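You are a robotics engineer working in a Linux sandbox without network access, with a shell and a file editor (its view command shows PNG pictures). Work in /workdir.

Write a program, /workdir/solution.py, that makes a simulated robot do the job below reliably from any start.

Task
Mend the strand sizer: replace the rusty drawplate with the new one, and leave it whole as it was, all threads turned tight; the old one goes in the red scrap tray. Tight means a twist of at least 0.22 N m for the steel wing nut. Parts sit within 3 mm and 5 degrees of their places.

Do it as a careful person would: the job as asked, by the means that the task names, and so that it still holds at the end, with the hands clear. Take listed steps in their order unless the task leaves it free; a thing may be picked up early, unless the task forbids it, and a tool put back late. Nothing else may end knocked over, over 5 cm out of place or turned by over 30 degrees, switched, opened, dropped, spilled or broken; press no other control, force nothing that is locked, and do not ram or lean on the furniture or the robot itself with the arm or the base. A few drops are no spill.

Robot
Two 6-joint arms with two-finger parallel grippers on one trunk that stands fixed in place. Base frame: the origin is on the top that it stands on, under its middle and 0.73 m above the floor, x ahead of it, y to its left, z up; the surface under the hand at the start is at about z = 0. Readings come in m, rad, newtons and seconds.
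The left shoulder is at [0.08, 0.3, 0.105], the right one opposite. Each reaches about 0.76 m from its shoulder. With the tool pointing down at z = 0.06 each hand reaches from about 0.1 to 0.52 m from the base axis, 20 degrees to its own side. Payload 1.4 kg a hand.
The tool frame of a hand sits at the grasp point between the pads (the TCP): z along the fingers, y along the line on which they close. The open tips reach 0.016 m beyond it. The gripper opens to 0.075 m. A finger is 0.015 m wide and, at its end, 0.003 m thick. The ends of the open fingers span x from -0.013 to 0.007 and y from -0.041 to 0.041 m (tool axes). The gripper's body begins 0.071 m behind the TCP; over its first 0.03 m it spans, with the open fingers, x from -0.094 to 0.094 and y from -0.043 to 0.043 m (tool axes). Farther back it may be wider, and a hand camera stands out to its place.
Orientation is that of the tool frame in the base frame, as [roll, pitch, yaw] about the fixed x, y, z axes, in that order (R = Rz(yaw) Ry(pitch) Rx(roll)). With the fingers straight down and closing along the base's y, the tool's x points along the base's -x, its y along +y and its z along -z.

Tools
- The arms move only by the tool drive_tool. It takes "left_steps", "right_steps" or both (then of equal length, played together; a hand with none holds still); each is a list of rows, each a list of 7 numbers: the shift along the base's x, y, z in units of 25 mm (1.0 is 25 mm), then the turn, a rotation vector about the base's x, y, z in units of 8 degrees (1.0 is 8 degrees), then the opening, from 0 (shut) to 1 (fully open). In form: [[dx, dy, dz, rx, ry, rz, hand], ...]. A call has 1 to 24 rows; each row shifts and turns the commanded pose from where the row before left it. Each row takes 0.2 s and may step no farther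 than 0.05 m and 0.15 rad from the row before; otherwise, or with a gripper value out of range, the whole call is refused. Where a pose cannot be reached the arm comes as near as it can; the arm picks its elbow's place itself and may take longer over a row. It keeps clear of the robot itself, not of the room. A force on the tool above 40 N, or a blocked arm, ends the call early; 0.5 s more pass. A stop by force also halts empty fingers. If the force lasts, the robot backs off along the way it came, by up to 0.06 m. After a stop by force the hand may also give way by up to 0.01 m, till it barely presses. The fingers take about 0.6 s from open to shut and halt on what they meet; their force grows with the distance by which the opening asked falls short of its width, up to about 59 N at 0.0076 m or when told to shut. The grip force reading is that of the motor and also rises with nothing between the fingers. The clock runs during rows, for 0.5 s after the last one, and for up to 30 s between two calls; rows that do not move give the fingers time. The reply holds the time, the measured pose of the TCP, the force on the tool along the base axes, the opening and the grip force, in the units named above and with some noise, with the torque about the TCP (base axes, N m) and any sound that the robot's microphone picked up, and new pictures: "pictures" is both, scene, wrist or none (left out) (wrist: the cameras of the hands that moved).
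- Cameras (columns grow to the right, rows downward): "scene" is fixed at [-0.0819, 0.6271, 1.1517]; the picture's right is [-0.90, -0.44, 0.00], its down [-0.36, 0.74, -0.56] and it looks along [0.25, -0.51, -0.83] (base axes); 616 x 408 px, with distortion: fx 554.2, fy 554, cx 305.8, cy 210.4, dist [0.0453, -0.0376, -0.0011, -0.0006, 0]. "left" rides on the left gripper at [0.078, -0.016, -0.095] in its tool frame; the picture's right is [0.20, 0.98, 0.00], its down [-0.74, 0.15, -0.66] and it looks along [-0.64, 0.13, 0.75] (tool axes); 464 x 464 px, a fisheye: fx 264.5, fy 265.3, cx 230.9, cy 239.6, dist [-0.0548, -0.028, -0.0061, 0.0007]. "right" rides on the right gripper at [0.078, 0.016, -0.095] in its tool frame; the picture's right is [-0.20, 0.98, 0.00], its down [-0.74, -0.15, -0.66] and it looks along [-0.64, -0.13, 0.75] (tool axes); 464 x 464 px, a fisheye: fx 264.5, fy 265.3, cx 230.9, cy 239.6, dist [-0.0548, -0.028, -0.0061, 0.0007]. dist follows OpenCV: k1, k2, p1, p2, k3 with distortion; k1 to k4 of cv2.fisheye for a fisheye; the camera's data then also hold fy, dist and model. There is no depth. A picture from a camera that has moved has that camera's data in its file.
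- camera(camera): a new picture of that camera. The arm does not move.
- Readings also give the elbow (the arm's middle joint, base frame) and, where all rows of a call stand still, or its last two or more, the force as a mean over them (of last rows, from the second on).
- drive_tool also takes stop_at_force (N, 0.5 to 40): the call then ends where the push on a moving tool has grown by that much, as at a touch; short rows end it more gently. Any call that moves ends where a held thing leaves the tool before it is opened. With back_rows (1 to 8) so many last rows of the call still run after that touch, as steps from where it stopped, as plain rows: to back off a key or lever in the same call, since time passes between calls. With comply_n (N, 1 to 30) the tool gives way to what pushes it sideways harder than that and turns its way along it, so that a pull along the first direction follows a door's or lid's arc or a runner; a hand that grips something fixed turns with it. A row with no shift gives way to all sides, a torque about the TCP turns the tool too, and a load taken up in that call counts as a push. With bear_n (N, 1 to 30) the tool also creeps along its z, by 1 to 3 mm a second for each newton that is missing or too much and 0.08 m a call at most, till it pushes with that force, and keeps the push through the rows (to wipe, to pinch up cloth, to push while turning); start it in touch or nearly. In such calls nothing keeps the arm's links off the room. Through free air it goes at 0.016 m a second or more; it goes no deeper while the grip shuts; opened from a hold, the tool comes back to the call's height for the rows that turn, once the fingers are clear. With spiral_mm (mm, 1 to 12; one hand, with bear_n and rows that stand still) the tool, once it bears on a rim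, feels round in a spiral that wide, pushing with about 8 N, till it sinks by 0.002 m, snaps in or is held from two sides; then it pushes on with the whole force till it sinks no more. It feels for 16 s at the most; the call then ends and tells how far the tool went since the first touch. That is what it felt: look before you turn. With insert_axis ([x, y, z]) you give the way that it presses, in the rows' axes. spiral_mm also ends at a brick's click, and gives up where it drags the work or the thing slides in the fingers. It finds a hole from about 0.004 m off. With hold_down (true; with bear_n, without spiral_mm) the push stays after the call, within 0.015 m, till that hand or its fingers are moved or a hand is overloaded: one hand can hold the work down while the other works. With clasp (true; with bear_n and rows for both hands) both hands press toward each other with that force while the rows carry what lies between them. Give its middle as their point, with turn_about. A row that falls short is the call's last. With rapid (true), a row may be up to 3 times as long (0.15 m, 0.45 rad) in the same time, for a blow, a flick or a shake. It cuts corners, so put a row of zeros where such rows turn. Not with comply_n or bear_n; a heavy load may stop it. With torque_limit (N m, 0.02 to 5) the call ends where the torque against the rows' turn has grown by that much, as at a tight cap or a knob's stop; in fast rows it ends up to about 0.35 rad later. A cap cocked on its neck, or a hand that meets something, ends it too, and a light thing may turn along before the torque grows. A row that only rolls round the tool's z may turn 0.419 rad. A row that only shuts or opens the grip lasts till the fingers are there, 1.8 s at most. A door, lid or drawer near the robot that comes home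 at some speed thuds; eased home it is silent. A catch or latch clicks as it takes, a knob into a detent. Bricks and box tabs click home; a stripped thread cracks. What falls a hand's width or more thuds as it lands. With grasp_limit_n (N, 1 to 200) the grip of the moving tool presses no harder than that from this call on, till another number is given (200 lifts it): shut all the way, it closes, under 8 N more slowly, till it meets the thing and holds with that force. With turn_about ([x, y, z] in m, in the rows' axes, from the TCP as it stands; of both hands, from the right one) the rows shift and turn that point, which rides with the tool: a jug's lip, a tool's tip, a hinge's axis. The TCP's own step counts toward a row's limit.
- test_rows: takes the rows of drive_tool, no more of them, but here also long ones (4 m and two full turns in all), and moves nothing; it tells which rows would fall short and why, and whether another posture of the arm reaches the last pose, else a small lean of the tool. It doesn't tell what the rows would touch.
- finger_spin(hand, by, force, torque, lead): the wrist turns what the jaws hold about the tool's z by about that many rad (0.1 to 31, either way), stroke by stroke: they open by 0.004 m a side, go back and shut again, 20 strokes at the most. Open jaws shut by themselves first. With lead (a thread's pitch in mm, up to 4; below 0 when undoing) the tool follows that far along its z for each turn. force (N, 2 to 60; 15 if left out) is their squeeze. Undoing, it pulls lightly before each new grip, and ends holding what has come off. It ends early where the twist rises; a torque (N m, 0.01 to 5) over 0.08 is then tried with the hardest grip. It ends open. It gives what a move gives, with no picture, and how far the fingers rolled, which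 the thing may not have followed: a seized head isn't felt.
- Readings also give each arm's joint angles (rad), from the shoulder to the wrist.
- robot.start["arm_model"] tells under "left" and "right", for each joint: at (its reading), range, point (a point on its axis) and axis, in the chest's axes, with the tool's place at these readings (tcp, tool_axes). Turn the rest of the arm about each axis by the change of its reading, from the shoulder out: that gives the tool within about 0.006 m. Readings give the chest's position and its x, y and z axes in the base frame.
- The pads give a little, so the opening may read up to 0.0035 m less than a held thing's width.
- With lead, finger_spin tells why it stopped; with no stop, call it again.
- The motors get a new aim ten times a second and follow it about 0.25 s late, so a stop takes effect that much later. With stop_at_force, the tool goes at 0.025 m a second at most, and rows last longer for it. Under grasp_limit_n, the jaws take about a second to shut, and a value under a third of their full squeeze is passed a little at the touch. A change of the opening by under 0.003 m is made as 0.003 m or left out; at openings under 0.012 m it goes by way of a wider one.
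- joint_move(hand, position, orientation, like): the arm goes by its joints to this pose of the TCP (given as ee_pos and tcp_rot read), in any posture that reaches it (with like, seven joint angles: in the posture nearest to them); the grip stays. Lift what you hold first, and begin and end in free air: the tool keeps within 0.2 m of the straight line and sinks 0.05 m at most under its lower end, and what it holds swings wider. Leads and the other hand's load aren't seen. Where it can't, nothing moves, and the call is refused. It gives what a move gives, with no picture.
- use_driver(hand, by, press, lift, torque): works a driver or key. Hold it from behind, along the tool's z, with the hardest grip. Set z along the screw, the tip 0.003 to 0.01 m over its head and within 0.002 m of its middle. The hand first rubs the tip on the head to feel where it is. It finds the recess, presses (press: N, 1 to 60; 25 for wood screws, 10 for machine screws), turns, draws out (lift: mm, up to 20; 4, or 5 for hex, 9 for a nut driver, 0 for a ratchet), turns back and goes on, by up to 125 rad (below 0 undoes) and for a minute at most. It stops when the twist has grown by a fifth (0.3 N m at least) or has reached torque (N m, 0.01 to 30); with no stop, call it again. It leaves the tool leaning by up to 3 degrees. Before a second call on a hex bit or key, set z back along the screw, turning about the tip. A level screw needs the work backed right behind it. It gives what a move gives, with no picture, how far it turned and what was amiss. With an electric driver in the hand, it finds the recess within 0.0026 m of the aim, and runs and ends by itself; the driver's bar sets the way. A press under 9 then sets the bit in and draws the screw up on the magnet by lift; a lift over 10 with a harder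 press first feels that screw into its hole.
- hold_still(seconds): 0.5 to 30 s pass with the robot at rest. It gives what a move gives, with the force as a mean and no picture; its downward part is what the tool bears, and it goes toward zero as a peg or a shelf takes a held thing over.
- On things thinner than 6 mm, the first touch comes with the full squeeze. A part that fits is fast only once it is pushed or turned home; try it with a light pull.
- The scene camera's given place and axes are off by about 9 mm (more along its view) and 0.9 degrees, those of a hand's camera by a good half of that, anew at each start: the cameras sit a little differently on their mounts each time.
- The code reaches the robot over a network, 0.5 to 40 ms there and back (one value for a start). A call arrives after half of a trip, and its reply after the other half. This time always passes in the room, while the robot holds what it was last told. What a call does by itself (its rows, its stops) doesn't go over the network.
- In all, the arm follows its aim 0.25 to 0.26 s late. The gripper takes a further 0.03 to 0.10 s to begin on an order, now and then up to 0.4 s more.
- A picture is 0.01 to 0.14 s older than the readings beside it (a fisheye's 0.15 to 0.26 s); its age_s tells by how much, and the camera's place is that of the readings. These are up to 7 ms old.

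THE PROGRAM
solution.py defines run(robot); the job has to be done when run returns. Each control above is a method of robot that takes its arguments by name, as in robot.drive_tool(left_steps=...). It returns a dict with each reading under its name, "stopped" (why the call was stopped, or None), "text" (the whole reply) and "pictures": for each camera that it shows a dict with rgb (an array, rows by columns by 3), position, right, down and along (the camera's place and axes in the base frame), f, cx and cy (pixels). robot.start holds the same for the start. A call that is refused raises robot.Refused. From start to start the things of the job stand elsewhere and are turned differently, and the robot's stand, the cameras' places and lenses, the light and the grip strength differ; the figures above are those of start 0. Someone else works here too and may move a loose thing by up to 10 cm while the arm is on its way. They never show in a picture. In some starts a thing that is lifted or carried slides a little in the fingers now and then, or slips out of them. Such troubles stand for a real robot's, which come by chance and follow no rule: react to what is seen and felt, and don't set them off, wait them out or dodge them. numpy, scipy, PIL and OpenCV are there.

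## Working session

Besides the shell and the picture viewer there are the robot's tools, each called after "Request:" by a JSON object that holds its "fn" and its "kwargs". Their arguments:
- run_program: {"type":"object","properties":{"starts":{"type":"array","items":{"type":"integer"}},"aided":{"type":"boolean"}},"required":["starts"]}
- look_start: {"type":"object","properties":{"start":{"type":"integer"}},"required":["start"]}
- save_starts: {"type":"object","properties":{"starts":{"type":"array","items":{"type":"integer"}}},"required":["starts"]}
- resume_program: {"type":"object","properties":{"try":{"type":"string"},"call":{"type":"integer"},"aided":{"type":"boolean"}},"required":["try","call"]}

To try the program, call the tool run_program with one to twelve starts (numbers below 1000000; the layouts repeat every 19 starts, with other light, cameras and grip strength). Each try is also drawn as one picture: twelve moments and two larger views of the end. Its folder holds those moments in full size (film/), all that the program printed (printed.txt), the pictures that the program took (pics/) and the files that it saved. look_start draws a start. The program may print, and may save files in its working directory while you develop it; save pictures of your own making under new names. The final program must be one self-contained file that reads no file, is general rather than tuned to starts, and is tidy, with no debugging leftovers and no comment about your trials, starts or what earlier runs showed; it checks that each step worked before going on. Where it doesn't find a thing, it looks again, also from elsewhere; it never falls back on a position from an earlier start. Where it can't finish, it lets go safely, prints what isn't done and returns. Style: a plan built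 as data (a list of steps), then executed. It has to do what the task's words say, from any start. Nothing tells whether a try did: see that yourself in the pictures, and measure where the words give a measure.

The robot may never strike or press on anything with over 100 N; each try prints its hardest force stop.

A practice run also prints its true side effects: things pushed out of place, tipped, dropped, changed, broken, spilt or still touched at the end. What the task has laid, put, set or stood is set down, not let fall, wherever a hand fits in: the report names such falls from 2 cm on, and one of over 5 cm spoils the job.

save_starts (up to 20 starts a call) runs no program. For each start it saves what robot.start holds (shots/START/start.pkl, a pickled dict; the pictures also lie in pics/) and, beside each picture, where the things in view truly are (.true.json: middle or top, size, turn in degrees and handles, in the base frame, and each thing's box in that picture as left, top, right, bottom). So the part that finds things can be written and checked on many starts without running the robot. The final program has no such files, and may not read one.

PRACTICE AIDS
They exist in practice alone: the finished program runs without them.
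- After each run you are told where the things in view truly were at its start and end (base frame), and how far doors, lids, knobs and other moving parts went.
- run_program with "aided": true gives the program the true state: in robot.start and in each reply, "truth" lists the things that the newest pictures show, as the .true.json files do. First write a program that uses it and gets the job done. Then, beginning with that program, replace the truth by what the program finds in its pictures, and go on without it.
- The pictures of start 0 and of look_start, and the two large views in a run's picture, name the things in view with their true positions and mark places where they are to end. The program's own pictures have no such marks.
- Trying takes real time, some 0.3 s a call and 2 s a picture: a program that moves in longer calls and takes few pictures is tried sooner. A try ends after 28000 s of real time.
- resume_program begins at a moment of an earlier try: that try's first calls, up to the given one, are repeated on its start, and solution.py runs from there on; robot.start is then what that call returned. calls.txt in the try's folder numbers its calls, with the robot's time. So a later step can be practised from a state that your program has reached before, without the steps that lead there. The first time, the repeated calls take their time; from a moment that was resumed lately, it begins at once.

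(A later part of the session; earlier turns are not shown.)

```bash
cd /workdir && cat show.sh; cat dev.py; cat drops.py; cat solution.py; cat build.py; cat tmp/z.py tmp/feel.py
```

```text
#!/bin/bash
# show.sh rundir [from-pattern [to-pattern]]
sed -n "/${2:-==}/,/${3:-^real}/p" runs/$1/out.txt | grep -v 'File\|\^\^\|~~~' | sed "s/[\"']stopped in row \([0-9]*\) [^:]*: the force on the tool changed.*/touch \1/; s/  */ /g; s/\[ /[/g; s/ \]/]/g" | cut -c1-190
"""dev harness: runs PLAN steps with checkpoints, logs and overlays"""
from dv import *
import os, traceback, g_job, f_bench, c_view
from g_job import *
SKIP=('left_','right_','chest','clock','right joints','left joints','stops so','taken')
class Rec:
    def __init__(s,robot,n0=0): s.robot=robot;s.start=robot.start;s.Refused=robot.Refused;s.log=[('start',{},robot.start)];s.truth=robot.start.get('truth');s.n=n0;s.clock=0
    def __getattr__(s,n):
        def f(**k):
            r=getattr(s.robot,n)(**k);s.n+=1;s.log.append((n,k,{a:b for a,b in r.items() if a!='pictures' or KEEP}));s.clock=r.get('clock',s.clock)
            if r.get('truth'): s.truth=r['truth']
            ex=[l for l in r['text'].split('\n') if l and not l.startswith(SKIP)]
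            if ex and n!='camera': print('   !',s.n,[e[:95] for e in ex])
            return r
        return f
KEEP=False
G=dict(R=None,fits=[],view=None,job=None,origin=None)
_fit=Fit.__init__
def fit_init(self,view,*a,**k):
    _fit(self,view,*a,**k);self.view=view;G['fits'].append(self)
Fit.__init__=fit_init
def flush():
    v=G['view']
    if v is None: return
    im=canvas(v,2);best={}
    for f in G['fits']:
        if f.view is v and hasattr(f,'good'):
            k=len(f.outline.view.size)*0+f.nplanes
            if k not in best or f.match>=best[k].match: best[k]=f
    for f in best.values(): drawfit(im,f)
    cv2.imwrite(f'v{v.n:04d}.jpg',label(im,f'{v.n} '+' '.join(f'{f.match:.2f}/{f.count}' for f in best.values())))
    G['fits']=[];G['view']=None
def fit_init2(self,view,shape,*a,**k):
    self.nplanes=len(shape.planes);fit_init(self,view,shape,*a,**k)
Fit.__init__=fit_init2
_pic=Arm.picture
def picture(self):
    flush();r=self.robot.camera(camera=self.side)['pictures'][self.side];v=View(r);v.n=G['R'].n;G['view']=v;v.shot=r;return v
Arm.picture=picture
_sv=Mover.scene_view
def scene_view(self):
    flush();v=_sv(self);v.n=G['R'].n;G['view']=v;return v
Mover.scene_view=scene_view
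_look=Bench.look
def look(self,arm):
    t0=arm.tool;h0=arm.held;v=_look(self,arm)
    s=f'  look {v.n} {arm.side} tool {arm.tool[:3,3]*1000} located {getattr(v,"located",None)} jump {np.r_[(arm.tool-t0)[:3,3]*1000,np.degrees(rotvec(arm.tool@inv(t0)))]}'
    if arm.load: s+=f'\n       felt {getattr(v,"felt",None)} held {arm.held[:3,3]*1000} change {mmdeg(six_of(inv(h0)@arm.held))} at {mmdeg(six_of(arm.tool@arm.held))}'
    print(s);truth()
    os.makedirs('views',exist_ok=True)
    pickle.dump(dict(shot=v.shot,pose=v.pose,doubt=v.doubt,hand=arm.hand,gap=arm.gap,side=arm.side,load=arm.load and arm.load.name,held=arm.held,
        places={t.name:t.place for t in self.things()},mounted={p.name:p.mounted for p in self.parts.values()},truth=G['R'].truth,origin=G['origin']),open(f'views/{v.n:04d}.pkl','wb'))
    return v
Bench.look=look
def truth():
    R=G['R']
    if not R.truth: return
    if G['origin'] is None:
        c=[t['centre'] for t in R.truth if t['name']=='green clamp bar']
        if c: G['origin']=np.array([c[0][0],c[0][1],0])
    if G['origin'] is None: return
    now={(t['name'][-9:],*np.round((np.array(t['centre'])-G['origin'])*1000).astype(int).tolist(),t['yaw'],t['tilt']) for t in R.truth if 'centre' in t}
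    seen=G.setdefault('seen',set());new=now-seen;seen|=now
    if new: print('       truth',sorted(new))
def traced(cls,name,show=lambda s,a,r:''):
    old=getattr(cls,name);static=isinstance(cls.__dict__[name],staticmethod)
    def f(self,*a,**k):
        r=old(*a,**k) if static else old(self,*a,**k)
        if G['R']: print(f'  {name} #{G["R"].n} t={G["R"].clock}',show(self,a,r))
        return r
    setattr(cls,name,f)
def st(arm): return f'tool {arm.tool[:3,3]*1000} roll {np.degrees(arm.polar(arm.tool)[2]):.0f} lag {(arm.reading-arm.aim)[:3,3]*1000} F {arm.force} Tz {arm.torque[2]:.2f} gap {arm.gap*1000:.1f}'
traced(Handler,'choose',lambda s,a,r:f'{a[0].name} {r[0].side} {r[1].tool[:3,3]*1000} w {r[1].width*1000:.0f}/{r[1].opening*1000:.0f} makeshift {r[1].makeshift:.2f} lean {np.degrees(slant(a[0].place@r[1].tool)):.0f} roll {np.degrees(r[0].polar(a[0].place@r[1].tool)[2]):.0f}')
traced(Handler,'parking',lambda s,a,r:f'{a[1].name} {mmdeg(six_of(r))}')
traced(Handler,'lower',lambda s,a,r:f'above {r*1000:.1f} '+st(a[0]))
traced(Handler,'lift',lambda s,a,r:st(a[0]))
traced(Mover,'go',lambda s,a,r:st(a[0]))
traced(Job,'stroke',lambda s,a,r:f'{r} z {a[1].place[2,3]*1000:.1f} '+st(a[0]))
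traced(Job,'comes_off',lambda s,a,r:f'{r} '+st(a[0]))
traced(Job,'tighten',lambda s,a,r:st(a[0]))
traced(Arm,'settle',lambda s,a,r:f'miss {s.miss(a[0])*1000:.1f} '+st(s))
for nm in ('follow','find','follow_nut','seated'): traced(Bench,nm,lambda s,a,r:f'{a[1].name} {r} '+(f'{mmdeg(six_of(a[1].place))}' if a[1].place is not None else ''))
def where(p): return f'{p.place[:3,3]*1000} tilt {np.degrees(np.arccos(p.place[2,2].clip(-1,1))):.0f}' if p.place is not None else None
traced(Bench,'identify',lambda s,a,r:f'{a[1].name} near {a[2][0][:3,3]*1000} {r} merit {s.last[0]:.2f} {where(a[1])}')
traced(Bench,'oddities',lambda s,a,r:f'view {getattr(a[0],"n",0)} '+' '.join(f'{m*1e6:.0f}@{(p*1000).round()}' for m,p in r))
traced(Handler,'release',lambda s,a,r:st(a[0]))
traced(Handler,'grip',lambda s,a,r:st(a[0]))
def save(job,name):
    rs=[(a,a.robot,a.reply) for a in job.arms];R=job.robot;job.robot=None
    for a,_,r in rs: a.robot=None;a.reply={k:v for k,v in r.items() if k!='pictures'}
    pickle.dump((job,R.n,G['origin']),open(name,'wb'));job.robot=R
    for a,_,r in rs: a.robot=R;a.reply=r
def load(name,robot):
    job,n,G['origin']=pickle.load(open(name,'rb'));R=Rec(robot,n);job.robot=R
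    fresh=Bench()
    for a in job.arms: a.__dict__.setdefault('grasp',None)
    for old,new in zip([job.bench.sizer,job.bench.robot,job.bench.tray,job.bench.rack,job.bench.leaflet,*job.bench.parts.values()],[fresh.sizer,fresh.robot,fresh.tray,fresh.rack,fresh.leaflet,*fresh.parts.values()]):
        keep={k:v for k,v in old.__dict__.items() if k in('place','mounted')};old.__dict__.update(new.__dict__);old.__dict__.update(keep)
    for a in job.arms: a.robot=R
    return job,R
def run_steps(robot,first=0,last=99,ck=None,extra=None,before=None):
    sys.stdout=open('out.txt','w',buffering=1);t0=time.time()
    if ck: job,R=load(f'/workdir/runs/{ck}/ck{first}.pkl',robot)
    else: R=Rec(robot);job=None
    G['R']=R;truth()
    try:
        job=job or Job(R)
        if extra: extra(job,R)
        else:
          for i,(step,name) in list(enumerate(PLAN))[first:last]:
            print(f'== {i} {step} {name} call {R.n} t={R.clock} real {time.time()-t0:.0f}')
            if before: before(job,i)
            if not job.attempt(getattr(job,step),*([job.bench.parts[name]] if name else [])):
                print('GAVE UP',i,step,name,file=sys.__stdout__);print('GAVE UP')
                job.attempt(job.let_go);break
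            if before: before(job,-1)
            save(job,f'ck{i+1}.pkl')
    except Exception as e:
        traceback.print_exc(file=sys.stdout);print('FAILED',repr(e),file=sys.__stdout__)
    finally:
        flush();print('real',time.time()-t0,'cpu',time.process_time());pickle.dump(R.log,open('log.pkl','wb'));sys.stdout=sys.__stdout__
        if job and before: before(job,-1)
        if job: save(job,'end.pkl')
"""dev: let parts go in mid air or on their side, and let the plan recover"""
import dev
from dev import *
def hook(schedule,seed):
    """schedule: {step index: 'drop'|'tip'}"""
    rng=np.random.default_rng(seed)
    def before(job,i):
        for a in job.arms: a.__dict__.pop('drive',None)
        for k in ('stance','set_down'): job.__dict__.pop(k,None)
        kind=schedule.get(i)
        if kind=='drop':
            for arm in job.arms:
                def drive(aims,grips=None,arm=arm,**k):
                    if arm.load and np.linalg.norm((aims[-1]-arm.aim)[:2,3])>.03:
                        for a in job.arms: a.__dict__.pop('drive',None)
                        row=int(rng.integers(0,max(1,len(aims)-1)));aims=aims[:row+1]+aims[row:row+1]*6
                        grips=[arm.grip]*row+[(arm.grasp.width+.012)/.075]*3+[0]*4
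                        print('LET GO',arm.load.name,'row',row)
                    return Arm.drive(arm,aims,grips,**k)
                arm.drive=drive
        if kind=='tip':
            name=PLAN[i][1]
            def set_down(arm,place):
                del job.set_down
                part=arm.load;base=place@inv(arm.held);lean=(78 if name=='clamp bar' else 70)*DEG
                opts=[]
                for s in (-1,1):
                  for h in (.012,.02,.03,.045):
                    t=shifted(base,EZ*h)@pose(turn=rot(EX*s*lean));pts=swept([t],arm.gap+.02)
                    if pts[:,2].min()>.002 and job.bench.clearance(pts,part)>.01 and arm.strain(t)<.01: opts.append((h,t));break
                if not opts: print('NO TIP');return Handler.set_down(job,arm,place)
                t=min(opts,key=lambda o:o[0])[1]
                print('TIP',name,t[2,3]);arm.move(shifted(t,EZ*.02),t);arm.load=None;arm.open(arm.grasp.width+.012,arm.grasp.width+.02)
                clear=shifted(arm.tool,t[:3,2]*(-.04,-.04,0)+EZ*.003);arm.move(clear,shifted(clear,EZ*.02),shifted(levelled(clear),EZ*.045));arm.load=part;arm.open(0,0)
            job.set_down=set_down
    return before
import sys,os; sys.path.insert(0,'/workdir')
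import dev, drops
S={88:{1:'tip',3:'tip',6:'drop'},89:{2:'tip',4:'tip',8:'drop'},90:{1:'drop',5:'tip',9:'drop'},91:{3:'tip',5:'drop',11:'drop'},
   92:{1:'tip',4:'drop',6:'drop'},93:{2:'drop',3:'drop',5:'tip'},94:{2:'tip',4:'tip',12:'drop'},95:{1:'tip',6:'drop',10:'drop'},96:{3:'tip',5:'drop',8:'drop'},
   97:{1:'tip',2:'tip',5:'tip'},98:{3:'tip',4:'tip',5:'tip'},99:{2:'tip',8:'drop',12:'drop'}}
def run(robot):
    s=int(os.getcwd().split('start')[-1])
    dev.run_steps(robot,0,99,before=drops.hook(S[s],s) if S.get(s) else None)
"""concatenate src/*.py into solution.py"""
import glob,sys
HEAD=open('src/head.txt').read()
parts=[]
for f in sorted(glob.glob('src/[a-z]_*.py')):
    parts.append(''.join(l for l in open(f) if not l.rstrip().endswith('# dev')).strip('\n')+'\n')
open(sys.argv[1] if len(sys.argv)>1 else 'solution.py','w').write(HEAD+'\n'+'\n\n'.join(parts))
import sys; sys.path.insert(0,'/workdir')
from dv import *
from f_bench import *
def vload(p):
    d=pickle.load(open(p,'rb'));v=View(d['shot']);v.pose,v.doubt=d['pose'],d['doubt'];v.blinds=[(fingers(d['gap']),d['hand']),(PALM,d['hand'])];v.d=d;return v
def crop(im,c,r,s): 
    c=np.round(np.array(c)*s).astype(int)+r*s;return np.ascontiguousarray(cv2.copyMakeBorder(im,*[r*s]*4,0)[c[1]-r*s:c[1]+r*s,c[0]-r*s:c[0]+r*s])
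if __name__=='__main__':
    ims=[]
    for n in (20,23,25,83,86,93):
        v=vload(f'runs/017_start3/views/{n:04d}.pkl');d=v.d
        P=d['hand']@d['held'] if d['load'] else inv(v.pose)@d['places']['right wing nut']
        ims.append(crop(canvas(v,5),v.project(carry(P,[0,0,.012])),58,5))
    sheet(ims,'tmp/a.png',3)
import sys,glob,re; sys.path.insert(0,'/workdir/tmp')
from z import *
from f_bench import *
def bench_of(v):
    b=Bench()
    for t in [b.sizer,b.tray,b.rack,b.leaflet,*b.parts.values()]: t.place=v.d['places'].get(t.name)
    for p in b.parts.values(): p.mounted=v.d['mounted'][p.name]
    return b
def looks(run,name):
    """(view number, change) of all looks with this load"""
    L=open(f'runs/{run}/out.txt').read().split('\n')
    for a,b in zip(L,L[1:]):
        if a.startswith('  look') and 'felt' in b:
            n=int(a.split()[1]);d=pickle.load(open(f'runs/{run}/views/{n:04d}.pkl','rb'))
            if d['load']==name:
                c=np.array(re.search(r'change \[([^\]]*)\]',b).group(1).split(),float)
                yield n,motion(np.r_[c[:3]/1000,np.radians(c[3:])]),b.split()[1]
if __name__=='__main__':
  name=sys.argv[1]
  for run in sorted(glob.glob('runs/02[13]_*')):
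    run=run[5:]
    for n,change,felt in list(looks(run,name))[:1]:
        v=vload(f'runs/{run}/views/{n:04d}.pkl');b=bench_of(v);part=b.parts[name];held=v.d['held']@inv(change);seen=v.d['hand']@held
        out=f'{run} {n} {felt:5}'
        for slid,(along,down,swing) in enumerate([(0.7,0.25,0.7),(1.5,.5,1)]):
            doubt=spread(np.array([along,0.4,down])*MM,np.array([0.5,swing,4 if part.round else 0.7])*DEG);doubt=moved_doubt(pose(turn=inv(held)),doubt)
            f=match(v,part.shape,seen,doubt,v.among(b.things()),slid)
            out+=f' | {f.match:.2f} {f.firm:.2f} {mmdeg(six_of(inv(seen)@f.place)).round(1)}'
        print(out)
```

```bash
cd /workdir && ./show.sh 024_start94 '== 0' '== 1' | head -60; ./show.sh 024_start94 '== 7' 'GAVE' | head -60
```

```text
== 0 survey None call 0 t=0 real 0
 go #2 t=4.2 tool [257.7 334.73 164.28] roll 0 lag [0.9 0. -0.7] F [1.7 0.3 0.7] Tz 0.05 gap 75.0
 go #4 t=7.1 tool [257.12 -334.43 165.9] roll -0 lag [0.3 0.3 0.9] F [2. -0.2 0.] Tz -0.03 gap 75.0
 go #7 t=12.9 tool [-48.89 203.72 185.03] roll -45 lag [-0.5 0.5 0.1] F [0.4 -0.5 0.1] Tz -0.01 gap 75.0
 look 8 left tool [-75.35 199.33 185.23] located True jump [-26.46 -4.39 0.2 1.35 -1.1 -0.32]
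 truth [('ss collar', 0, -74, 103, -90.0, 0)]
 find #8 t=12.9 scrap tray True [20.7 258.42 -1.74 -0. 0. 0.1]
 go #9 t=16.0 tool [-76.78 194.46 184.6] roll 25 lag [-0.1 -0.3 -0.4] F [0.9 0.31 1.1] Tz 0.01 gap 75.0
 look 10 left tool [-77.99 194.67 185.89] located True jump [-1.22 0.21 1.29 0.24 -0.09 -3.43]
 find #10 t=16.0 scrap tray True [18.13 259.76 -1.12 -0. 0. 0.45]
 go #11 t=20.5 tool [-68.24 187.99 184.78] roll 91 lag [-0.1 0.2 -0.2] F [0.71 -0.79 0.4] Tz -0.01 gap 75.0
 look 12 left tool [-65.81 188.65 185.96] located True jump [2.42 0.67 1.18 -0.19 -0.17 0.44]
 find #12 t=20.5 scrap tray True [19.97 260.11 -3.03 -0. 0. 0.08]
 go #14 t=24.7 tool [-16.35 369.64 165.15] roll 0 lag [-0.4 -0.4 0.2] F [0.9 -0.49 0.7] Tz 0.02 gap 75.0
 go #16 t=29.7 tool [-46.26 -113.54 184.96] roll 45 lag [-0.3 0.4 0.] F [0.8 -0.29 0.4] Tz -0.02 gap 75.0
 look 17 right tool [-74.7 -120.21 187.24] located True jump [-28.45 -6.67 2.28 -1.44 -0.78 0.56]
 find #17 t=29.7 plate rack True [0.47 -250.11 0.44 -0. 0. -0.02]
 go #18 t=35.1 tool [-73.39 -114.29 184.87] roll -25 lag [-0.1 0.6 -0.1] F [0.3 0.3 0.8] Tz 0.07 gap 75.0
 look 19 right tool [-74.51 -112.09 185.07] located True jump [-1.11 2.2 0.21 -0.05 0.02 1.37]
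 find #19 t=35.1 plate rack True [-2.45 -250.25 0.65 -0. 0. -0.61]
 go #20 t=40.0 tool [-63.57 -110.19 184.72] roll -90 lag [0.4 0.3 -0.4] F [0.7 0.61 0.8] Tz 0.03 gap 75.0
 look 21 right tool [-63.5 -111.48 185.16] located True jump [0.07 -1.29 0.44 -0.06 -0.12 0.76]
 find #21 t=40.0 plate rack True [258.96 69.64 0.02 -0. 0. -11.14]
== 1 unscrew right wing nut call 21 t=40.0 real 140
== 7 put_on new plate call 249 t=415.2 real 1238
Trouble: no hand gets at the new plate
 go #253 t=424.1 tool [175.02 98.51 198.11] roll -58 lag [1.7 0.8 -1.8] F [-3.32 2.27 -3.2] Tz -0.01 gap 75.0
 look 254 left tool [171.58 100.43 197.89] located True jump [-3.43 1.91 -0.22 0.28 0.64 0.]
 oddities #254 t=424.1 view 254 250@[54. 69. 0.] 113@[205. -147. 0.] 88@[22. -138. 0.]
 go #256 t=430.6 tool [-76.11 199.4 186.19] roll -46 lag [1.4 2.4 1.2] F [-0.5 -0.2 0.9] Tz 0.02 gap 75.0
 look 257 left tool [-74.54 197.43 188.04] located True jump [1.56 -1.97 1.85 -0.71 -0.57 0.07]
 go #258 t=433.1 tool [-76.28 198.35 185.33] roll 24 lag [1.4 1.1 0.5] F [-0.21 0.8 -0.8] Tz 0.02 gap 75.0
 look 259 left tool [-77.2 198.8 184.85] located True jump [-0.92 0.45 -0.48 0.2 0.17 -0.77]
 go #260 t=435.3 tool [-75.92 198.47 183.68] roll 90 lag [1.7 1.8 -0.9] F [0.81 -0.99 1.7] Tz -0.00 gap 75.0
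 look 261 left tool [-77.32 197.46 183.4] located True jump [-1.4 -1.01 -0.28 -0.17 0.07 -0.74]
 oddities #261 t=435.3 view 257 293@[-352. 80. 0.] 79@[-277. 280. 0.]
 oddities #261 t=435.3 view 259 302@[-39. 258. 10.] 102@[-160. 406. 0.]
 oddities #261 t=435.3 view 261 102@[-4. 157. 0.]
 go #263 t=441.7 tool [-21.21 374.06 164.95] roll -0 lag [2.2 1.3 0.] F [0.89 1.11 0.7] Tz 0.02 gap 75.0
 go #265 t=446.8 tool [-70.48 -112.06 183.05] roll 45 lag [2.4 1.1 -2.] F [-1.19 -0.91 -1.6] Tz -0.04 gap 55.4
 look 266 right tool [-69.62 -113.28 183.25] located True jump [0.86 -1.22 0.2 -0.13 -0.16 -0.63]
 go #267 t=448.9 tool [-70.64 -113.27 182.72] roll -24 lag [2.2 0.2 -2.3] F [1.5 0.51 0.6] Tz 0.05 gap 55.4
 look 268 right tool [-70.64 -113.27 182.72] located False jump [0. 0. 0. 0. 0. 0.]
 go #269 t=452.7 tool [-72.16 -113.38 182.75] roll -90 lag [0.6 0.1 -2.3] F [-0.41 1.1 0.8] Tz 0.05 gap 55.4
 look 270 right tool [-72.71 -112.21 184.22] located True jump [-0.55 1.17 1.47 0.01 -0.58 2.46]
 oddities #270 t=452.7 view 266 522@[27. -242. 0.] 423@[-341. -3. 0.] 171@[-274. -199. 0.]
 oddities #270 t=452.7 view 268 1057@[-57. 79. 19.] 799@[28. -282. 0.] 509@[-115. 9. 18.]
 oddities #270 t=452.7 view 270 753@[32. -284. 0.] 280@[-340. -239. 0.] 116@[-258. -192. 0.]
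 go #272 t=460.5 tool [-15.62 -288.66 164.25] roll -0 lag [-0.1 1. -0.6] F [-1. -0.41 0.9] Tz -0.01 gap 55.4
 go #275 t=468.6 tool [-65.29 63.5 118.41] roll -57 lag [0.9 2.3 -0.1] F [0.1 -0.4 1.] Tz -0.03 gap 75.0
 look 276 left tool [-64.3 65.38 119.13] located True jump [0.99 1.87 0.72 0.24 -0.17 0.45]
 go #278 t=472.1 tool [-44.89 63.15 158.32] roll -1 lag [1.2 1.4 -0.1] F [-2.02 2.08 -1.2] Tz -0.01 gap 75.0
 look 279 left tool [-45.91 62.23 157.49] located True jump [-1.02 -0.92 -0.83 -0.01 0.08 -0.92]
 go #281 t=475.7 tool [-34.9 79.49 118.81] roll 57 lag [1.5 -0.2 0.1] F [0.8 -0.59 0.9] Tz 0.03 gap 75.0
 look 282 left tool [-33.18 79.63 121.02] located True jump [1.72 0.14 2.21 -0.23 -0.26 0.49]
 oddities #282 t=475.7 view 276 102@[16. 158. 0.]
 oddities #282 t=475.7 view 279 
 oddities #282 t=475.7 view 282 152@[-9. 149. 0.] 92@[-39. 261. 12.] 72@[-13. -160. 0.]
 go #284 t=483.8 tool [-21.22 374.32 163.35] roll -1 lag [2. 1.8 -1.] F [1.3 0.01 0.9] Tz 0.01 gap 75.0
 go #286 t=486.9 tool [37.26 -300.19 99.51] roll -56 lag [1.2 0.4 -0.3] F [-0.8 0.19 1.9] Tz -0.02 gap 55.4
 look 288 right tool [37.03 -299.7 98.69] located False jump [-0.01 0.01 -0. 0. -0. -0.]
 go #289 t=490.2 tool [50.1 -284.11 98.43] roll -1 lag [1.9 0.5 -1.6] F [-0.9 0.19 -0.4] Tz -0.05 gap 75.0
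 look 290 right tool [53.7 -286.35 98.79] located True jump [3.6 -2.24 0.36 -0.25 -0.74 -0.35]
 go #291 t=493.1 tool [41.05 -265.96 97.71] roll 56 lag [1.5 1.1 -2.1] F [0.2 0.6 0.8] Tz -0.02 gap 75.0
 look 292 right tool [41.05 -265.96 97.71] located False jump [-0. 0. 0. -0. -0. 0.]
 oddities #292 t=493.1 view 288 83@[28. -185. 0.] 67@[238. -178. 0.]
 oddities #292 t=493.1 view 290 370@[13. -171. 0.] 115@[20. -278. 0.] 79@[104. -84. 0.]
 oddities #292 t=493.1 view 292 474@[-10. -138. 0.] 125@[-89. -90. 0.] 71@[7. -307. 0.]
 identify #292 t=493.1 new plate near [13.35 -292.87 0.] True merit 1.20 [4.89 -255.1 15.91] tilt 5
 choose #292 t=493.1 new plate right [0. 0. 50.] w 3/24 makeshift 0.00 lean 2 roll -91
 go #293 t=513.1 tool [2.21 -250.66 99.43] roll -91 lag [1.1 -0.1 -1.3] F [-0.4 0.6 1.2] Tz 0.00 gap 75.0
 look 295 right tool [1.83 -250.19 99.21] located True jump [-0.23 0.14 -0.11 0.02 0.04 0.04]
 follow #295 t=514.2 new plate True [-7.8 -230.47 18.89 4.91 -7.97 -178.71]
 settle #296 t=516.9 miss 0.6 tool [-11.51 -225.73 103.8] roll -98 lag [1.7 0.5 -1.4] F [1.2 -0.19 0.4] Tz 0.03 gap 24.0
 look 298 right tool [-9.09 -225.4 74.31] located False jump [0. 0. 0. 0. 0. 0.]
 truth [('drawplate', 2, -250, 34, -90.0, 5)]
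 follow #298 t=518.8 new plate False [-7.8 -230.47 18.89 4.91 -7.97 -178.71]
Trouble: the new plate is not where it was
 go #302 t=527.0 tool [4.2 -243.74 158.58] roll -56 lag [1.2 0. -1.4] F [-1. 0.29 -1.7] Tz 0.00 gap 44.0
 look 304 right tool [5.9 -244.04 158.63] located True jump [0.9 -0.34 0.19 -0.07 -0.2 -0.08]
 go #305 t=530.6 tool [11.83 -224.52 157.81] roll -0 lag [1.4 0.8 -2.1] F [0.2 -0.3 -0.8] Tz 0.00 gap 75.0
 look 306 right tool [11.83 -224.52 157.81] located False jump [-0. -0. -0. 0. -0. -0.]
 go #307 t=534.0 tool [-0.3 -208.38 157.22] roll 55 lag [1.6 1.2 -2.8] F [0.6 0.3 -0.4] Tz -0.03 gap 75.0
 look 308 right tool [-0.3 -208.38 157.22] located False jump [0. -0. 0. -0. -0. 0.]
```

```bash
cd /workdir && ./show.sh 024_start91 '== 7' 'GAVE' | head -150
```

```text
== 7 put_on new plate call 279 t=473.5 real 1402
 choose #279 t=473.5 new plate right [0. 0. 50.] w 3/24 makeshift 0.00 lean 0 roll -77
 go #281 t=481.2 tool [21.26 423.76 165.63] roll 0 lag [0.7 -1.2 0.6] F [-0.7 -0.4 -1.1] Tz -0.01 gap 75.0
 go #283 t=485.0 tool [-1.12 -248.64 85.48] roll -77 lag [-0.9 0.6 -0.5] F [0.7 -0.6 1.4] Tz 0.05 gap 22.4
 look 285 right tool [-0.85 -246.83 85.22] located True jump [0.47 1.49 0.14 0.32 -0.13 -0.07]
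 follow #285 t=485.7 new plate True [-0.36 -250.8 7.1 -0. 0. -0.02]
 settle #286 t=488.5 miss 2.0 tool [1.53 -250.7 88.07] roll 102 lag [0.7 1.2 -0.5] F [-1.5 0.79 -1.4] Tz 0.01 gap 22.4
 look 288 right tool [-1.53 -252.08 58.79] located False jump [0. 0. 0. 0. 0. 0.]
 follow #288 t=490.2 new plate True [-0.86 -251.44 7.3 -0. -0. -0.11]
 settle #289 t=491.5 miss 0.8 tool [-0.34 -251.56 57.81] roll 103 lag [-0. -0.1 -0.3] F [-0.5 0.2 -0.3] Tz 0.00 gap 22.4
 grip #290 t=492.6 tool [-0.45 -251.05 58.01] roll 103 lag [-0.1 0.4 -0.1] F [0. -0.4 1.3] Tz 0.00 gap 2.0
 look 292 right tool [-0.81 -250.15 81.27] located False jump [0. 0. 0. 0. 0. 0.]
 felt 1 held [-0.14 0.14 50.79] change [0.45 0.25 -0.07 -1.29 -0.14 -0.22] at [-0.78 -250.3 30.49 -1.29 -0.13 -0.33]
 lift #292 t=494.2 tool [-0.81 -250.15 81.27] roll 103 lag [-0.5 1.3 -2.8] F [-1. -0.3 -1.8] Tz -0.01 gap 2.0
 go #295 t=501.6 tool [-44.3 -2.7 140.28] roll 33 lag [0.6 -1.7 -0.5] F [-1.8 -0.81 -3.1] Tz -0.06 gap 2.2
 go #296 t=502.8 tool [-0.19 -1.12 139.31] roll 41 lag [-0.3 -0.1 -1.5] F [-1.09 -1.7 -0.8] Tz -0.03 gap 2.2
 look 297 right tool [-0.1 -1.12 138.92] located True jump [0.09 0. -0.39 -0.01 0.02 -0.05]
 felt 1 held [-0.11 0.39 50.91] change [-0.25 -0.04 -0.12 1.38 -0.56 -0.02] at [-0.48 -0.26 88.02 1.27 -0.5 0.18]
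 settle #299 t=505.6 miss 0.6 tool [1.11 0.67 137.91] roll 40 lag [0.3 1.4 -1.3] F [-1.6 -1.31 -1.9] Tz -0.01 gap 2.2
 look 300 right tool [1.56 1.35 137.81] located True jump [0.45 0.68 -0.11 0.11 -0.1 0.14]
 felt True held [-0.1 0.46 50.92] change [-0.07 -0.01 -0.01 0.11 -0.05 0.1] at [0.54 1.22 86.9 0.27 0.09 0.]
 settle #301 t=506.9 miss 0.4 tool [0.72 0.36 135.12] roll 40 lag [0.1 1.4 -1.1] F [0.6 1. -0.5] Tz 0.01 gap 2.2
 lower #303 t=508.9 above -2.3 tool [0.67 0.06 124.66] roll 40 lag [-0.7 0.6 -1.1] F [0.7 0.8 -0.3] Tz 0.00 gap 2.2
 ! 305 [touch 3
 lower #305 t=512.5 above 4.5 tool [0.34 -0.1 79.75] roll 40 lag [0. 0. 0.] F [0.2 -0.3 1.1] Tz -0.02 gap 2.2
 look 307 right tool [1.8 0.84 138.25] located True jump [0. 0.11 -0.97 -0.03 0.04 -0.04]
 felt True held [-0.15 0.48 50.92] change [-0.02 0.05 -0. 0.07 -0.01 0.05] at [0.65 0.44 87.34 -0.02 0.2 -0.18]
 settle #310 t=518.1 miss 0.9 tool [0.38 -0.27 138.05] roll 40 lag [0.8 0.5 -1.5] F [-0.3 -0.5 -1.6] Tz 0.01 gap 2.2
 look 311 right tool [0.49 0.04 138.24] located True jump [0.11 0.31 0.19 0.06 -0.05 -0.01]
 felt True held [-0.23 0.46 50.92] change [0.02 0.08 0. 0.07 0.06 -0.12] at [-0.39 -0.26 87.33 0.07 -0.03 -0.31]
 settle #314 t=520.7 miss 0.5 tool [0.57 0.12 135.21] roll 40 lag [0.9 0.2 -0.2] F [0.6 0.4 -1.] Tz 0.02 gap 2.2
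 lower #316 t=522.8 above -2.4 tool [0.85 0.25 124.5] roll 40 lag [0.8 0.2 -0.7] F [1.09 1.9 0.5] Tz -0.01 gap 2.2
 ! 318 [touch 4
 lower #318 t=526.4 above 4.3 tool [0.55 -0.28 79.51] roll 40 lag [0. 0. 0.] F [-0.6 0.3 0.3] Tz -0.02 gap 2.2
 look 320 right tool [1.66 1.59 139.25] located True jump [0.69 0. -0.41 -0.01 -0.13 -0.01]
 felt True held [-0.22 0.45 50.92] change [0.01 -0.01 -0.01 0.03 -0.12 0.24] at [1.12 1.57 88.33 0.43 -0.51 0.22]
 settle #321 t=530.5 miss 1.0 tool [1.55 1.56 138.56] roll 40 lag [1.1 1.7 -0.8] F [-0.7 -1.3 -1.2] Tz -0.02 gap 2.2
 look 322 right tool [1.71 2.08 138.77] located True jump [0.16 0.52 0.21 0.13 -0.06 0.]
 felt True held [-0.27 0.44 50.93] change [0.01 0.05 -0. 0.01 -0.09 0.05] at [0.88 2.01 87.84 0.33 -0.27 0.26]
 settle #326 t=534.0 miss 0.4 tool [1.02 1.83 135.3] roll 40 lag [0.8 -0.1 -0.4] F [-0.2 1.3 -1.9] Tz 0.02 gap 2.2
 lower #328 t=536.0 above -1.9 tool [1.35 1.03 125.04] roll 40 lag [0.8 -1.3 -0.] F [-0.4 -0. -0.5] Tz 0.03 gap 2.2
 ! 330 [touch 3
 lower #330 t=539.5 above 4.5 tool [0.87 -0.02 79.67] roll 40 lag [0. 0. 0.] F [0.1 1.2 1.1] Tz -0.05 gap 2.2
 look 332 right tool [1.56 1.46 138.28] located True jump [-0.27 0.72 -0.78 0.08 0.06 0.06]
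 felt True held [-0.27 0.42 50.93] change [0.02 0. -0. 0.04 -0.04 0.06] at [0.68 1.7 87.35 0.72 -0.24 0.1]
 settle #335 t=545.2 miss 0.6 tool [0.53 -1.14 137.92] roll 40 lag [0.4 2.9 -0.2] F [-0.3 0.6 -1.5] Tz -0.03 gap 2.2
 look 336 right tool [0.55 -1.22 138.09] located True jump [0.01 -0.09 0.17 0.01 -0.01 -0.07]
 felt True held [-0.33 0.37 50.92] change [0.05 0.06 0. 0.02 0.05 -0.19] at [-0.49 -1.64 87.18 -0.07 0.05 0.04]
 settle #337 t=546.3 miss 0.4 tool [0.95 -1.42 134.72] roll 40 lag [0.4 2.7 -0.4] F [0.5 0.3 -0.5] Tz 0.05 gap 2.2
 lower #338 t=547.9 above -2.2 tool [0.62 -0.66 124.67] roll 40 lag [0.1 3.2 -0.7] F [-0.2 -0.9 -0.4] Tz 0.02 gap 2.2
 ! 340 [touch 4
 lower #340 t=551.5 above 4.4 tool [-0.45 -0.06 79.64] roll 40 lag [0. 0. 0.] F [0.1 -0.1 1.7] Tz -0.04 gap 2.2
 look 342 right tool [1.58 0.78 140.03] located True jump [0.89 0.26 -0.27 0.04 -0.18 -0.01]
 felt True held [-0.36 0.4 50.93] change [-0.04 0.03 -0. 0.02 -0.03 0.14] at [0.67 0.75 89.11 0.35 -0.16 0.07]
 settle #343 t=555.8 miss 1.0 tool [1.13 2.97 138.81] roll 40 lag [1.3 0.3 0.] F [-0.5 -1.1 -2.9] Tz 0.03 gap 2.2
 look 344 right tool [0.96 2.65 138.66] located True jump [-0.17 -0.32 -0.15 -0.05 0.06 -0.03]
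 felt True held [-0.42 0.36 50.93] change [0.04 0.06 0. 0.04 0.01 -0.07] at [-0. 2.19 87.75 -0.16 -0.04 0.02]
 settle #345 t=557.0 miss 0.5 tool [1.04 3.37 135.39] roll 40 lag [1.4 0.4 0.4] F [0.8 0.4 2.2] Tz -0.01 gap 2.2
 lower #347 t=559.2 above -0.4 tool [0.1 -2.63 126.57] roll 40 lag [0.2 -5.5 4.3] F [-0.39 -2.4 9.6] Tz 0.05 gap 2.2
 ! 348 [touch 4
 lower #348 t=560.9 above 37.9 tool [0.66 -8.25 113.07] roll 41 lag [0. 0. 0.] F [-0.8 -1.1 2.4] Tz 0.01 gap 2.0
 look 350 right tool [0.77 -5.97 136.35] located True jump [0.29 0.81 -0.29 0.17 -0.05 0.07]
 felt False held [-0.42 0.36 50.93] change [0. 0. 0. 0. 0. 0.] at [0.05 -7.86 85.47 -1.77 -0.32 -0.12]
 settle #351 t=565.1 miss 0.7 tool [0.49 -2.29 137.96] roll 41 lag [-0.6 2. -2.5] F [-0.1 0.8 -0.4] Tz -0.03 gap 2.0
 look 352 right tool [-0.7 -3.38 137.73] located True jump [-1.19 -1.09 -0.22 -0.23 0.28 -0.18]
 felt 2 held [-4.32 0.3 56.47] change [-0.02 3.82 -5.6 11.26 0.47 -1.65] at [-2.14 -0.03 81.21 11.1 0.89 -1.71]
 settle #357 t=570.8 miss 1.1 tool [-0.09 3.76 140.33] roll 41 lag [-3.4 -3.9 -0.7] F [0.5 1. -0.1] Tz -0.01 gap 2.0
 lower #359 t=572.8 above -1.5 tool [1.08 4.5 130.61] roll 41 lag [-2.4 -3.1 0.7] F [-0.19 -2.3 -0.9] Tz -0.01 gap 2.0
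 ! 360 [touch 4
 lower #360 t=574.6 above 38.0 tool [0.43 -0.59 118.43] roll 42 lag [0. 0. 0.] F [-0.79 -2.4 0.6] Tz -0.04 gap 2.0
Trouble: the new plate does not go in
 go #365 t=579.3 tool [-0.23 3.81 148.5] roll 41 lag [-0.7 -3.8 2.4] F [0.01 -2.4 5.6] Tz -0.03 gap 2.2
 look 366 right tool [0.6 3.72 149.4] located True jump [0.83 -0.09 0.9 0.05 -0.26 -0.03]
 felt False held [-4.32 0.3 56.47] change [0. 0. 0. 0. 0. 0.] at [3.82 -0.2 92.99 3.77 -3.77 0.05]
 settle #371 t=585.2 miss 5.1 tool [0.57 2.65 143.98] roll 41 lag [0. -8. 3.9] F [0.91 -1.9 4.3] Tz -0.06 gap 2.0
 look 372 right tool [0.97 1.79 143.74] located True jump [0.4 -0.86 -0.24 -0.23 -0.07 -0.]
 felt False held [-4.32 0.3 56.47] change [0. 0. 0. 0. 0. 0.] at [3.66 -3.01 87.37 2.87 -3.25 0.02]
 settle #377 t=590.4 miss 6.2 tool [0.27 1.89 141.97] roll 41 lag [1.2 -8.8 4.8] F [2.31 -2.79 6.1] Tz -0.11 gap 2.0
 lower #379 t=592.5 above -4.5 tool [-2.58 9.86 127.6] roll 40 lag [-1.9 -0.8 0.5] F [-0.5 -0.1 0.1] Tz 0.04 gap 2.0
 ! 380 [touch 6
 lower #380 t=594.6 above 27.4 tool [-2.01 -6.63 107.83] roll 42 lag [0. 0. 0.] F [-0.5 -1.2 2.9] Tz -0.04 gap 2.0
 look 382 right tool [-2.86 -1.37 129.48] located True jump [-0.22 1.27 -1.45 0.27 0.13 -0.02]
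 felt False held [-4.32 0.3 56.47] change [0. 0. 0. 0. 0. 0.] at [-1.37 -7.71 73.22 1.3 -2.01 0.18]
 settle #384 t=599.4 miss 0.8 tool [0.15 8.25 143.41] roll 40 lag [-0.6 3.6 -1.5] F [1.2 1.3 -1.] Tz 0.06 gap 2.0
 look 385 right tool [0.5 8.44 143.7] located True jump [0.35 0.19 0.29 0.06 -0.09 0.03]
 felt False held [-4.32 0.3 56.47] change [0. 0. 0. 0. 0. 0.] at [3.48 4.86 87.25 4.12 -3.56 -0.15]
 settle #388 t=603.2 miss 0.5 tool [0.78 7.98 140.01] roll 40 lag [-1.3 3.4 -2.7] F [-0.4 -1. -1.4] Tz -0.01 gap 2.0
 lower #389 t=604.7 above -0.0 tool [0.37 5.49 132.1] roll 41 lag [-1.4 0.9 -0.8] F [-0.59 -1.5 0.6] Tz -0.01 gap 2.0
 ! 390 [touch 6
 lower #390 t=607.0 above 26.6 tool [-3.02 -4.51 106.98] roll 42 lag [0. 0. 0.] F [-1.19 -1.9 -0.5] Tz -0.00 gap 2.0
 look 392 right tool [-3.48 -0.27 129.2] located True jump [0.07 0.29 -1.09 0.03 0.02 -0.08]
 felt False held [-4.32 0.3 56.47] change [0. 0. 0. 0. 0. 0.] at [-1.87 -6.75 72.96 1.16 -2.11 0.27]
 settle #393 t=611.0 miss 0.7 tool [1. 9.1 143.1] roll 40 lag [0. 2.9 -3.] F [-0.5 -1.2 -2.4] Tz 0.02 gap 2.0
 look 394 right tool [0.49 9.12 142.42] located True jump [-0.51 0.03 -0.68 -0.06 0.14 0.11]
 felt False held [-4.32 0.3 56.47] change [0. 0. 0. 0. 0. 0.] at [3.56 5.82 85.96 4.4 -3.64 -0.12]
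 settle #396 t=613.9 miss 0.6 tool [0.47 9.02 140.59] roll 40 lag [0. 2.9 -2.] F [-0.1 -0.6 -1.2] Tz 0.01 gap 2.0
 lower #398 t=616.0 above -1.0 tool [-0.92 6.81 131.07] roll 41 lag [-1.5 -0. -0.6] F [1. -0.1 -0.3] Tz 0.02 gap 2.0
 ! 399 [touch 6
 lower #399 t=618.3 above 25.6 tool [-2.71 -4.41 106.07] roll 42 lag [0. 0. 0.] F [-0.59 -1.6 0.4] Tz -0.02 gap 2.0
 look 401 right tool [-1.52 -1.21 128.41] located True jump [-0.06 -0.03 -0.59 -0.05 0.01 -0.04]
 felt False held [-4.32 0.3 56.47] change [0. 0. 0. 0. 0. 0.] at [-0.07 -7.42 72.13 1.45 -1.98 0.06]
 settle #402 t=622.2 miss 0.3 tool [0.51 6.17 143.28] roll 41 lag [1.2 3. -3.] F [-0. 0.6 -2.] Tz 0.01 gap 2.0
 look 403 right tool [0.97 6.07 143.5] located True jump [0.46 -0.11 0.22 -0.02 -0.12 -0.01]
 felt False held [-4.32 0.3 56.47] change [0. 0. 0. 0. 0. 0.] at [3.73 2.22 87.06 3.85 -3.3 0.09]
 settle #408 t=627.4 miss 1.0 tool [0.21 6.71 139.39] roll 41 lag [0.8 3.6 -3.1] F [-0.49 -1.6 -2.4] Tz 0.04 gap 2.0
 lower #409 t=629.0 above -0.6 tool [-0.38 6.14 131.5] roll 41 lag [0. 3. -1.7] F [-0.79 -2.5 -0.4] Tz -0.04 gap 2.0
 ! 410 [touch 6
 lower #410 t=631.3 above 25.8 tool [-2.58 -4.85 106.25] roll 41 lag [0. 0. 0.] F [-1.3 -0.5 0.9] Tz -0.00 gap 2.0
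 look 412 right tool [-2.02 -0.5 129.24] located True jump [0.34 0.41 -0.62 0.06 -0.05 -0.02]
 felt False held [-4.32 0.3 56.47] change [0. 0. 0. 0. 0. 0.] at [-0.57 -6.37 72.93 1.79 -2.02 -0.32]
 settle #414 t=636.0 miss 0.7 tool [0.13 10.94 143.51] roll 40 lag [0.5 3.3 -2.5] F [1.09 1.6 -0.5] Tz 0.01 gap 2.0
 look 415 right tool [-0.17 10.88 143.47] located True jump [-0.29 -0.06 -0.03 -0.02 0.04 -0.04]
 felt False held [-4.32 0.3 56.47] change [0. 0. 0. 0. 0. 0.] at [2.77 7.66 87. 4.48 -3.49 0.08]
 settle #417 t=639.1 miss 0.5 tool [0.74 10.87 140.41] roll 40 lag [1.7 3.3 -1.8] F [0.1 -0.3 -2.] Tz 0.01 gap 2.0
 lower #419 t=641.2 above -0.9 tool [-1.16 8.13 131.18] roll 40 lag [-0.5 0.5 -0.3] F [-0.9 -0.1 -1.3] Tz 0.03 gap 2.0
 ! 420 [touch 6
 lower #420 t=643.5 above 26.0 tool [-2.52 -4.82 106.42] roll 42 lag [0. 0. 0.] F [-1.1 -0.9 1.3] Tz -0.01 gap 2.0
 look 422 right tool [-2.06 -1.27 129.25] located True jump [0.05 0.55 -0.47 0.09 -0. -0.01]
 felt False held [-4.32 0.3 56.47] change [0. 0. 0. 0. 0. 0.] at [-0.07 -7.89 73.03 1.02 -2.54 -0.02]
 settle #424 t=648.4 miss 0.9 tool [0.65 4.76 143.94] roll 41 lag [0.3 3.1 -1.4] F [-0.3 0.9 -0.3] Tz -0.02 gap 2.0
 look 425 right tool [0.33 5.15 143.91] located True jump [-0.32 0.39 -0.02 0.06 0.06 0.11]
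 felt False held [-4.32 0.3 56.47] change [0. 0. 0. 0. 0. 0.] at [3.14 1.54 87.46 4.08 -3.35 0.19]
 settle #426 t=650.7 miss 0.4 tool [0.35 4.75 140.48] roll 41 lag [0.2 3.1 -1.1] F [-0.7 0.7 0.1] Tz -0.02 gap 2.0
 lower #428 t=652.8 above -3.0 tool [0. 5.35 129.15] roll 41 lag [-0.1 3.8 -1.9] F [-0.39 -1.7 -0.9] Tz -0.01 gap 2.0
 ! 429 [touch 6
 lower #429 t=655.0 above 25.7 tool [-2.23 -3.69 106.14] roll 42 lag [0. 0. 0.] F [-0.2 -0.9 2.5] Tz -0.00 gap 2.0
Trouble: the new plate does not go in
 go #434 t=660.1 tool [0.12 9.74 144.23] roll 40 lag [-0.4 2.2 -1.9] F [-0.2 -1. -0.7] Tz -0.02 gap 2.0
 look 435 right tool [-0.07 10.24 144.24] located True jump [-0.19 0.5 0. 0.09 0.01 0.08]
 felt False held [-4.32 0.3 56.47] change [0. 0. 0. 0. 0. 0.] at [3.01 7.89 87.73 5.36 -3.64 -0.08]
 settle #437 t=663.2 miss 0.9 tool [0.95 7.75 142.5] roll 40 lag [0.2 3.2 -2.4] F [-0.81 1.5 -1.2] Tz 0.00 gap 2.0
 look 438 right tool [0.98 7.91 142.2] located True jump [0.02 0.16 -0.3 -0. -0.01 0.04]
 felt False held [-4.32 0.3 56.47] change [0. 0. 0. 0. 0. 0.] at [3.37 4.31 85.73 4.1 -2.93 0.11]
 settle #443 t=668.5 miss 1.2 tool [0.6 8.5 140.93] roll 40 lag [0.7 3.6 -2.2] F [-0.09 -1.6 -2.] Tz -0.01 gap 2.0
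 lower #445 t=670.7 above -1.3 tool [0.48 6.54 130.79] roll 40 lag [-0.4 1.9 -1.3] F [-1.19 -1.9 -1.] Tz -0.01 gap 2.0
 ! 446 [touch 6
 lower #446 t=673.0 above 25.9 tool [-2.73 -3.89 106.3] roll 42 lag [0. 0. 0.] F [-1.1 -1.1 0.2] Tz 0.02 gap 2.0
 look 448 right tool [-1.57 0.01 128.63] located True jump [0.75 0.31 -0.81 0.06 -0.15 -0.12]
 felt False held [-4.32 0.3 56.47] change [0. 0. 0. 0. 0. 0.] at [0.33 -6.44 72.39 1.21 -2.48 -0.2]
 settle #449 t=677.0 miss 0.7 tool [0.53 8.12 143.44] roll 40 lag [0.4 3.5 -2.7] F [-0.59 -2. -2.4] Tz 0.03 gap 2.0
 look 450 right tool [0.19 7.53 143.08] located True jump [-0.34 -0.59 -0.36 -0.16 0.08 -0.02]
 felt False held [-4.32 0.3 56.47] change [0. 0. 0. 0. 0. 0.] at [3.1 4.12 86.62 4.29 -3.49 -0.27]
 settle #454 t=681.6 miss 0.6 tool [1.02 7.82 140.3] roll 40 lag [0.6 2.7 -2.] F [-0.4 -1.3 -1.1] Tz 0.03 gap 2.0
 lower #456 t=683.7 above -2.5 tool [0.26 7.31 129.62] roll 40 lag [0.2 2.7 -1.7] F [0.61 -1.6 -0.2] Tz 0.06 gap 2.0
 ! 457 [touch 6
 lower #457 t=685.9 above 25.4 tool [-2.22 -3.71 105.85] roll 42 lag [0. 0. 0.] F [-0.4 -0.8 2.1] Tz 0.03 gap 2.0
 look 459 right tool [-2.18 -0.64 128.58] located True jump [-0.46 0.44 -0.78 0.04 0.17 0.07]
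 felt False held [-4.32 0.3 56.47] change [0. 0. 0. 0. 0. 0.] at [-0.52 -7.18 72.35 1.11 -2.18 0.07]
 settle #460 t=689.9 miss 1.0 tool [0.99 9.95 142.99] roll 40 lag [0.9 3.5 -2.9] F [-1. -0.7 -1.6] Tz 0.02 gap 2.0
 look 461 right tool [1.54 9.78 143.1] located True jump [0.55 -0.16 0.11 -0.03 -0.14 -0.05]
```

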